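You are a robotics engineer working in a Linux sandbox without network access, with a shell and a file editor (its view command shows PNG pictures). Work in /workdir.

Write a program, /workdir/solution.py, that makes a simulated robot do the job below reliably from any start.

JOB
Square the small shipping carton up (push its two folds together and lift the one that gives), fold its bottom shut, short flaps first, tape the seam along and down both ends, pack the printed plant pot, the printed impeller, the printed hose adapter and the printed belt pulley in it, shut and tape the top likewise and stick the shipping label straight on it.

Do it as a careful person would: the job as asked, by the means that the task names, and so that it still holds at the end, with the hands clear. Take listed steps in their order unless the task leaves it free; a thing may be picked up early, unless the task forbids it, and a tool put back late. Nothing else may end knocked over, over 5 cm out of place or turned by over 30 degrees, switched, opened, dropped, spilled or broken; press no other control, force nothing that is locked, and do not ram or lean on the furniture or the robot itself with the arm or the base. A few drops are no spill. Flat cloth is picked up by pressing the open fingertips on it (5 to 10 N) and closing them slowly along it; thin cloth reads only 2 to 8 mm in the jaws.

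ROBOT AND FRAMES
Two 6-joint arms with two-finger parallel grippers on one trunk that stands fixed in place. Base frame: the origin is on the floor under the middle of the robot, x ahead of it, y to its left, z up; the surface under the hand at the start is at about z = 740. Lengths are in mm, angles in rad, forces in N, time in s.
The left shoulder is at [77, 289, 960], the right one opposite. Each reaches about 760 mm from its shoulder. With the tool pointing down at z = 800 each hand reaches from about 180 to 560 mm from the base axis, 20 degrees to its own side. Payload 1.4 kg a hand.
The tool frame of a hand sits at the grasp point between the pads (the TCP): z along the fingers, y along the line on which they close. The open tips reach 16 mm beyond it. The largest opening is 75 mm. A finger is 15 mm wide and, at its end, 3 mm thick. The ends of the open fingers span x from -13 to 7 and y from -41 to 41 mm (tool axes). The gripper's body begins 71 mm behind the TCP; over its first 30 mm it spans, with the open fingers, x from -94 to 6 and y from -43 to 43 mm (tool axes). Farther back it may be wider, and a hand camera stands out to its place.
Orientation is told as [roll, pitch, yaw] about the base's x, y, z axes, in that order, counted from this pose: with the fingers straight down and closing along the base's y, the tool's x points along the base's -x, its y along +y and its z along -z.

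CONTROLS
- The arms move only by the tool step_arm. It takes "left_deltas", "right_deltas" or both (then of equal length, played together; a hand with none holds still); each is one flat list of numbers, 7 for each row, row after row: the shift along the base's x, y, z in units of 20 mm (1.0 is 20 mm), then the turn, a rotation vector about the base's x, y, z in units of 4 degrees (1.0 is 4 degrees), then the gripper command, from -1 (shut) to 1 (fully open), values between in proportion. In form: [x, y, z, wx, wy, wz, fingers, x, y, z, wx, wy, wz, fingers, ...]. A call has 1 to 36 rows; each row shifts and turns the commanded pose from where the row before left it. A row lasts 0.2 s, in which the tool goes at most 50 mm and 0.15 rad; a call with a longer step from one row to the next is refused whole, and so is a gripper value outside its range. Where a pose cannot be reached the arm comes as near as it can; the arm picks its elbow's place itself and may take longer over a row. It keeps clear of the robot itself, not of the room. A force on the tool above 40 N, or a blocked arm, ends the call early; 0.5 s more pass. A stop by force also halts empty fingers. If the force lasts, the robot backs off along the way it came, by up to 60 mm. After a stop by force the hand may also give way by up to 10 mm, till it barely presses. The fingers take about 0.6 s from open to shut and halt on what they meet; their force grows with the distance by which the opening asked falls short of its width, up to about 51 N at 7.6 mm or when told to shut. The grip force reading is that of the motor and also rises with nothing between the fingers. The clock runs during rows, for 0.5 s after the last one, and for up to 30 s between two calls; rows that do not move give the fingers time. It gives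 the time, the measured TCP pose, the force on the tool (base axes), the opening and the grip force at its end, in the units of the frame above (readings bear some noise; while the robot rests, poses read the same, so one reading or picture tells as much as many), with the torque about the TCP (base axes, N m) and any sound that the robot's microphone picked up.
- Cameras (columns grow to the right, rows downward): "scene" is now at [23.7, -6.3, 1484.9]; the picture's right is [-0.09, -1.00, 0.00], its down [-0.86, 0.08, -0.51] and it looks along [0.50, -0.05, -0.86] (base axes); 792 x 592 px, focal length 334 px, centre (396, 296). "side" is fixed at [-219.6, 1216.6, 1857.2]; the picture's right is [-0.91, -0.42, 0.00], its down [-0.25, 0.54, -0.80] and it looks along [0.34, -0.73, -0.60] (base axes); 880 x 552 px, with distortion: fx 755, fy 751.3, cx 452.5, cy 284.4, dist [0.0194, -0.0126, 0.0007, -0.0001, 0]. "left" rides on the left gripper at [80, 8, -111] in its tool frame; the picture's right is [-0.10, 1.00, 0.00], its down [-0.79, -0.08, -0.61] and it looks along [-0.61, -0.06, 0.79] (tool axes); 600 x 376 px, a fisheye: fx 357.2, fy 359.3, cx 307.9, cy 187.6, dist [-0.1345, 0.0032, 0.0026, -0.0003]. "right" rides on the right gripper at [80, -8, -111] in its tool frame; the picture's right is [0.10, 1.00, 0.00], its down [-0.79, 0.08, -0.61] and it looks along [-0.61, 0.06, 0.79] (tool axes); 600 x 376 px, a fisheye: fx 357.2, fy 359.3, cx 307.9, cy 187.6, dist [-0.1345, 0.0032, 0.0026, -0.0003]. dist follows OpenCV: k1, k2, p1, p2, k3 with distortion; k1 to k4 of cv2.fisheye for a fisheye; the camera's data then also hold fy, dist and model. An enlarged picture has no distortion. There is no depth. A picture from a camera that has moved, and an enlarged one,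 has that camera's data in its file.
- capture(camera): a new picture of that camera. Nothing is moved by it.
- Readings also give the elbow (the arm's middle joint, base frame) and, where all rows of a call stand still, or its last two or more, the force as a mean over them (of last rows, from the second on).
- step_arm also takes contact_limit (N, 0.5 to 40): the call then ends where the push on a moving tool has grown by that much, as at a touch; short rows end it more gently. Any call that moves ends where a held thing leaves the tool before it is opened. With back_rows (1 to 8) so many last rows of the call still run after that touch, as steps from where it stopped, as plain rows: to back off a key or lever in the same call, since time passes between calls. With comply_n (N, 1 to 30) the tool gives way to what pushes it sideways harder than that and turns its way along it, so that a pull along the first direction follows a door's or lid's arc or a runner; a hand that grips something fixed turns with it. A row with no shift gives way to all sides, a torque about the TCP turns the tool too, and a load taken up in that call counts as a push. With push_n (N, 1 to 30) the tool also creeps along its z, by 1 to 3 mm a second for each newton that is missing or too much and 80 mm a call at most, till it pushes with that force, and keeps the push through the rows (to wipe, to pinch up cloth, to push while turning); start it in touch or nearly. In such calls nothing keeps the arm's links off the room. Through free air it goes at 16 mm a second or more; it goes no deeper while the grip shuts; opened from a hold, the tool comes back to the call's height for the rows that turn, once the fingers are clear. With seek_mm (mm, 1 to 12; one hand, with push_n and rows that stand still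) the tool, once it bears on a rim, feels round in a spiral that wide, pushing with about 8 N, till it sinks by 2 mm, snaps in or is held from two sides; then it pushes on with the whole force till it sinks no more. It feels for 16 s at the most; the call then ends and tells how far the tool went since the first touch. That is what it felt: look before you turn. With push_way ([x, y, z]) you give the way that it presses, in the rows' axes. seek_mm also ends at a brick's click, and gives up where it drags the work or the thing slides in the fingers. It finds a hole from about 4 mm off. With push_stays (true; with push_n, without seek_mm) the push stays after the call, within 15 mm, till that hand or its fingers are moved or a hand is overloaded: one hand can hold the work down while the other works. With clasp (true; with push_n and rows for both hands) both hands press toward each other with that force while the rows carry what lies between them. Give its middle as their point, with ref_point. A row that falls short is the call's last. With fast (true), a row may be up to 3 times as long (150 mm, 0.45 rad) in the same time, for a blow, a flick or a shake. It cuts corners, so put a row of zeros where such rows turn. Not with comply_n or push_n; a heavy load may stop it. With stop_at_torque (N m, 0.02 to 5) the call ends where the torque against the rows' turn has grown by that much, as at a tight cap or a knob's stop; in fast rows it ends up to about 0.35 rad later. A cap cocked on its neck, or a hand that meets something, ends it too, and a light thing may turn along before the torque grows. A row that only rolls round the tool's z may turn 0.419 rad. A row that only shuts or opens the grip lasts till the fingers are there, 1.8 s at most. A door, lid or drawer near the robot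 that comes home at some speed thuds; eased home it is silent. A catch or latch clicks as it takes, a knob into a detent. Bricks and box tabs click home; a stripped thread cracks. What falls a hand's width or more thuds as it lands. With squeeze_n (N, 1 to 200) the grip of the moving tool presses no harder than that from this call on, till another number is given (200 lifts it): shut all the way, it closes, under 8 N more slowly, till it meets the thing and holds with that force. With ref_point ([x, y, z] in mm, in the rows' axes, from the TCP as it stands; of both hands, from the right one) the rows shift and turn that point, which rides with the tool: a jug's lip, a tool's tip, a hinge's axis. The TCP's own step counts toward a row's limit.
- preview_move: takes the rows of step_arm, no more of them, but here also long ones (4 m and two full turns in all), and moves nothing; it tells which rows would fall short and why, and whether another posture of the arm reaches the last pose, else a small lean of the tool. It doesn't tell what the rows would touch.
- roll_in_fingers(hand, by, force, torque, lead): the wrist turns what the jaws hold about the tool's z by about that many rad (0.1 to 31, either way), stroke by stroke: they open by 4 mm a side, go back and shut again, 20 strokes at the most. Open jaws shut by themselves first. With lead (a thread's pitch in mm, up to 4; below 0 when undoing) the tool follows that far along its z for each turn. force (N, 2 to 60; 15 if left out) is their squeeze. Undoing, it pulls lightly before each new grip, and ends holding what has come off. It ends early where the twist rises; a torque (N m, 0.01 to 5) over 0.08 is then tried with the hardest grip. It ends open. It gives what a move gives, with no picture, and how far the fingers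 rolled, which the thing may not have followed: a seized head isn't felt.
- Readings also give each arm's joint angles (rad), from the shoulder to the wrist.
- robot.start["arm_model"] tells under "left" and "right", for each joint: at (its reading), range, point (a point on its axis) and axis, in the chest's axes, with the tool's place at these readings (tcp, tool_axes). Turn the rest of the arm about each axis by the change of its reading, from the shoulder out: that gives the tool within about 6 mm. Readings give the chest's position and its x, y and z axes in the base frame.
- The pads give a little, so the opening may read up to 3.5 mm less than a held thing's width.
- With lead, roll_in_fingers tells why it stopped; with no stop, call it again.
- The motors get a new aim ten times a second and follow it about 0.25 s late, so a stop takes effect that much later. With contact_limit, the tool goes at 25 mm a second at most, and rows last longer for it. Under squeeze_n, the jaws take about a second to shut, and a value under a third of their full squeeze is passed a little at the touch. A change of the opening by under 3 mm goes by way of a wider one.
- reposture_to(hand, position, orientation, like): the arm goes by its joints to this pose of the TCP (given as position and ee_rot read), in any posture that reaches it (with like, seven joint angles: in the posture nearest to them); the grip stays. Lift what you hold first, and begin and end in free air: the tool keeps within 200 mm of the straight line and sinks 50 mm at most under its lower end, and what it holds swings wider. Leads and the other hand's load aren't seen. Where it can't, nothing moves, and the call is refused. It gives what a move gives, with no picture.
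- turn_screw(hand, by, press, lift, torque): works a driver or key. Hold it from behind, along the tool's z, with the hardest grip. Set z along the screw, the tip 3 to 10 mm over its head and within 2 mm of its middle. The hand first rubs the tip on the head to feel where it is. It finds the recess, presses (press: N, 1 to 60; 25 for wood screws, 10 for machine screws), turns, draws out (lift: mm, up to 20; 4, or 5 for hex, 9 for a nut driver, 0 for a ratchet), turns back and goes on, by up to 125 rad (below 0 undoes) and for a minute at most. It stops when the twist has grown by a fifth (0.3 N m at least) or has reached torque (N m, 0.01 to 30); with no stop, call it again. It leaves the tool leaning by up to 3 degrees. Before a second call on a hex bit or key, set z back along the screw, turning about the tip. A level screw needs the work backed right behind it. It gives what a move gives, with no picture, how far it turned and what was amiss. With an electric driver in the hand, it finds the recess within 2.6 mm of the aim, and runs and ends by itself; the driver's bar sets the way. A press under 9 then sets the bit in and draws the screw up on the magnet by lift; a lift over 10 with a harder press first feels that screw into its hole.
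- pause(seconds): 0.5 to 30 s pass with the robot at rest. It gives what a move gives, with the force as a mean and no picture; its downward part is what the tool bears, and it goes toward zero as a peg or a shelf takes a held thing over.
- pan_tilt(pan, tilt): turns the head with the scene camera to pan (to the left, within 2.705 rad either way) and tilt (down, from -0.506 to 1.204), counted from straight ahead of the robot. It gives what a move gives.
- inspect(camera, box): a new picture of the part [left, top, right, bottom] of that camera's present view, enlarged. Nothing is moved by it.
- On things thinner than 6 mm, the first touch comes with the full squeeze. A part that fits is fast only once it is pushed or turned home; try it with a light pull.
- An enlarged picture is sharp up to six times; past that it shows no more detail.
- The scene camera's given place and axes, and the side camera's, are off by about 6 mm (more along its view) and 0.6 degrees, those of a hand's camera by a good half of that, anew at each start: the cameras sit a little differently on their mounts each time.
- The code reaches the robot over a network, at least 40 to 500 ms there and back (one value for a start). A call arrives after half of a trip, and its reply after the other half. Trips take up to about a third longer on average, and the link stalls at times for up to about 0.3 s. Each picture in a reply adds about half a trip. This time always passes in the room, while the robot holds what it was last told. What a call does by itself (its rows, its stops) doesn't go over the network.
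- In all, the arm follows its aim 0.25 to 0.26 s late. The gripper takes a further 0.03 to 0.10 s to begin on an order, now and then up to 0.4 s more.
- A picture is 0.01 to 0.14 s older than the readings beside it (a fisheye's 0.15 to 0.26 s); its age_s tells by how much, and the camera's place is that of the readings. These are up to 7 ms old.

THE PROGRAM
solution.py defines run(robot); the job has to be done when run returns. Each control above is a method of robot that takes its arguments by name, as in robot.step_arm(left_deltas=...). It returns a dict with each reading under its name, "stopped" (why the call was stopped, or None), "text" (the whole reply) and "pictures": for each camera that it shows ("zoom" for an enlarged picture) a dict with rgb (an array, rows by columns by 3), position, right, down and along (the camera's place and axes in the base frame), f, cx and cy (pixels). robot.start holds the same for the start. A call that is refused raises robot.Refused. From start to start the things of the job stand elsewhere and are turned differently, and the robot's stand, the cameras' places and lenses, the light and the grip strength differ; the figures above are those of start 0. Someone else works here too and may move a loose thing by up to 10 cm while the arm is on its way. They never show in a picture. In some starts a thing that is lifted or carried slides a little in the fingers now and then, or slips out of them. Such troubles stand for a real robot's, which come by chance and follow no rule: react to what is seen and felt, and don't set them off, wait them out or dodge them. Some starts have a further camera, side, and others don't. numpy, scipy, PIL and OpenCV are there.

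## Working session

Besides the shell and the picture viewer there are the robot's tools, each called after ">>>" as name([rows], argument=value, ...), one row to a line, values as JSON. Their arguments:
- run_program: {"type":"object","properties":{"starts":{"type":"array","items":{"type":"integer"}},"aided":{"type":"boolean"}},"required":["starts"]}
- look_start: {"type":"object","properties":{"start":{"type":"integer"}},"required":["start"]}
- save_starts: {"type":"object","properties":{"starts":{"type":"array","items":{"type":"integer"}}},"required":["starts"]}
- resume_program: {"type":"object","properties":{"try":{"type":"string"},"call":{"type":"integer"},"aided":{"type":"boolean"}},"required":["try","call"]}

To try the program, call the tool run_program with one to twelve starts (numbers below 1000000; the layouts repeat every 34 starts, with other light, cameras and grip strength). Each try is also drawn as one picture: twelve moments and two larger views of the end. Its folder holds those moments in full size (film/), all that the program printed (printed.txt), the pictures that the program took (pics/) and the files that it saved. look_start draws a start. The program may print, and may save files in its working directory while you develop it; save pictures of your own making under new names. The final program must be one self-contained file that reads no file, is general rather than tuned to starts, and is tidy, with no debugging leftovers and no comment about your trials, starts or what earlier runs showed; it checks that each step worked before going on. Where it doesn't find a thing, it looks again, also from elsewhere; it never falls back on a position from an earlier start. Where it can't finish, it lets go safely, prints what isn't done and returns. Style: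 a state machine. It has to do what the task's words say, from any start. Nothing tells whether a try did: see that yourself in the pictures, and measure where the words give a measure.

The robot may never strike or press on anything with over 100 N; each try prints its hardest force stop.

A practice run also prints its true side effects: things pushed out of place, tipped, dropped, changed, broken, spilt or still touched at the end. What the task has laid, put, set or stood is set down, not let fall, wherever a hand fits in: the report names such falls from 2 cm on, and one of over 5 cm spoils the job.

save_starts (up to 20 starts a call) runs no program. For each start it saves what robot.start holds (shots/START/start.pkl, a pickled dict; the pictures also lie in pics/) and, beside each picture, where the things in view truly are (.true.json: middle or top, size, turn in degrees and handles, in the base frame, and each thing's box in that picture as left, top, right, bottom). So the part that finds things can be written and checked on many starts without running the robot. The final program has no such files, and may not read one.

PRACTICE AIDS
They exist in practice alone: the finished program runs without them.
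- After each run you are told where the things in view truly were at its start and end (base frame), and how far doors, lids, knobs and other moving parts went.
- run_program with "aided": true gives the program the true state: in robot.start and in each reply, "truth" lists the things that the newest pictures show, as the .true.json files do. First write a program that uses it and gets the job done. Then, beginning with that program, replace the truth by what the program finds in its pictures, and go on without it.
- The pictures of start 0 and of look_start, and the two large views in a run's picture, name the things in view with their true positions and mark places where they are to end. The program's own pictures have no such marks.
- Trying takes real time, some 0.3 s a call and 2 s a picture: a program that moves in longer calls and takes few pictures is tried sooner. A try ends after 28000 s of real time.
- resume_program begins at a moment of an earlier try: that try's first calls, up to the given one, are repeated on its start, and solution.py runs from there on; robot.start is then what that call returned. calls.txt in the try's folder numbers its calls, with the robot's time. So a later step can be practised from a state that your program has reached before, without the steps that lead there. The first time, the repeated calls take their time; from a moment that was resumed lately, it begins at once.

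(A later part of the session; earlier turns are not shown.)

View /workdir/dev/check155.png

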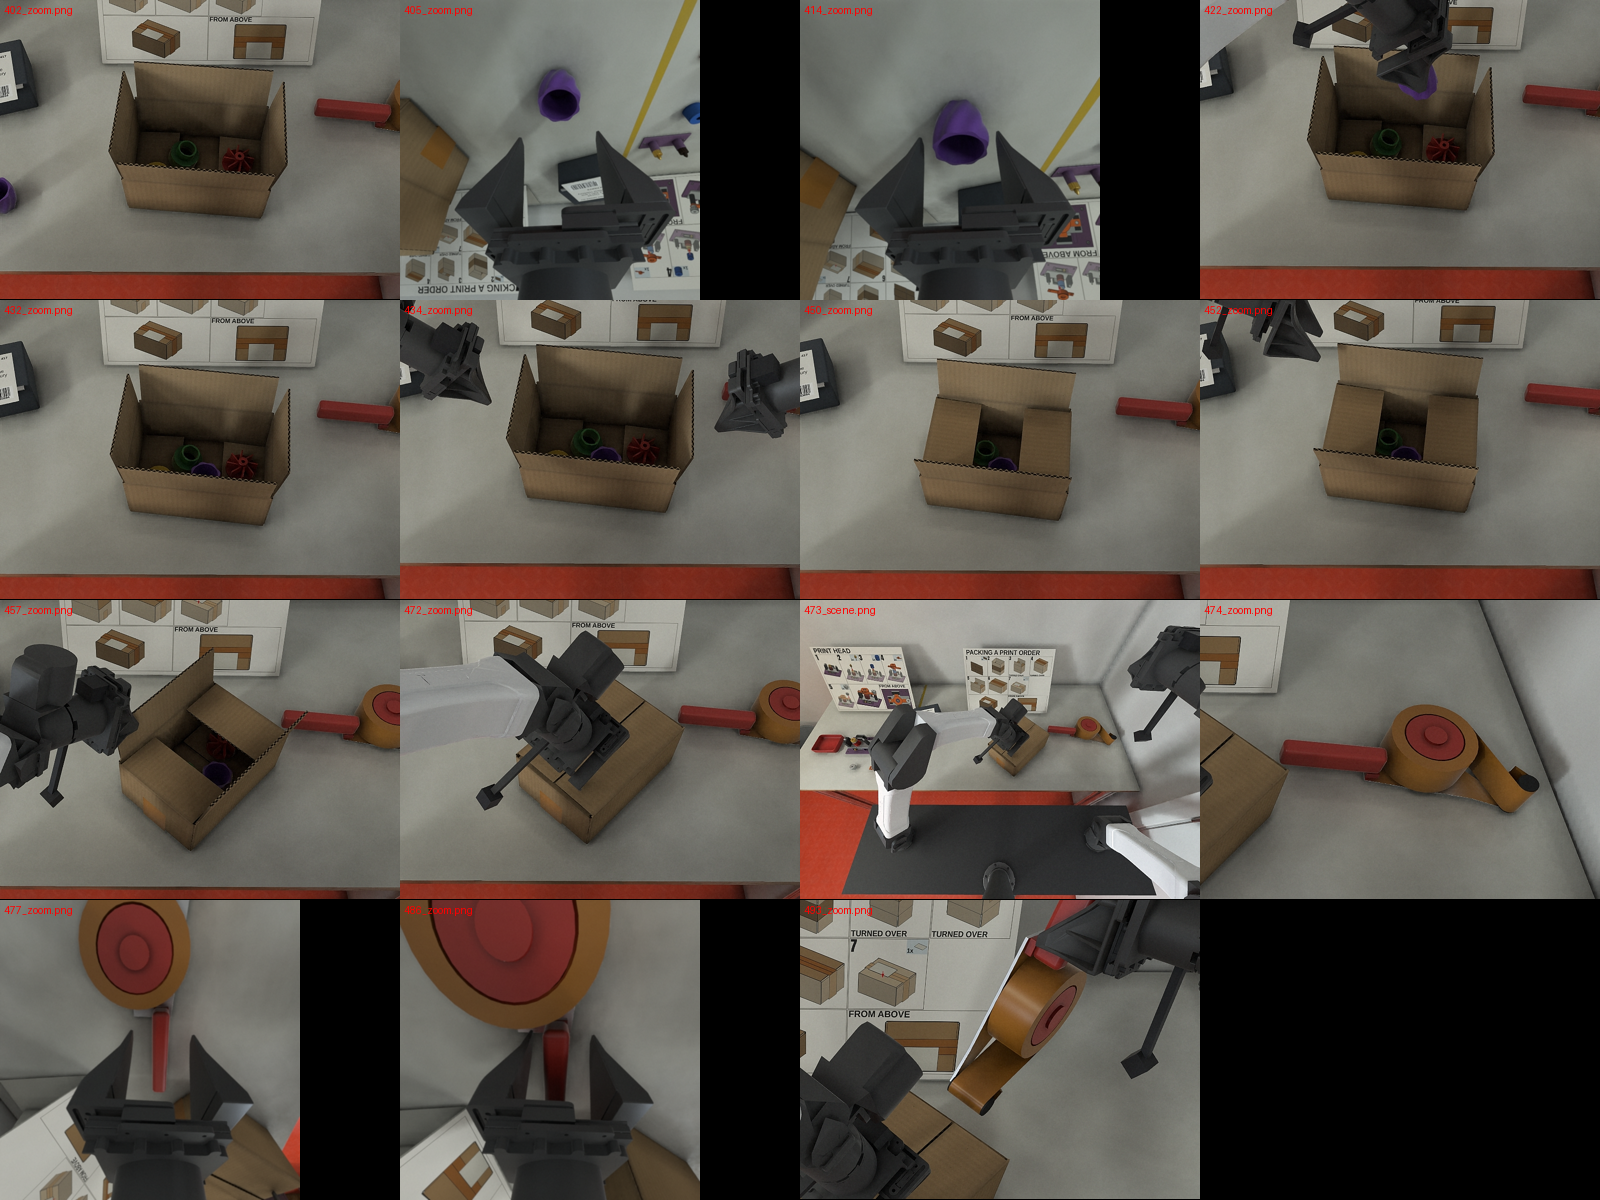

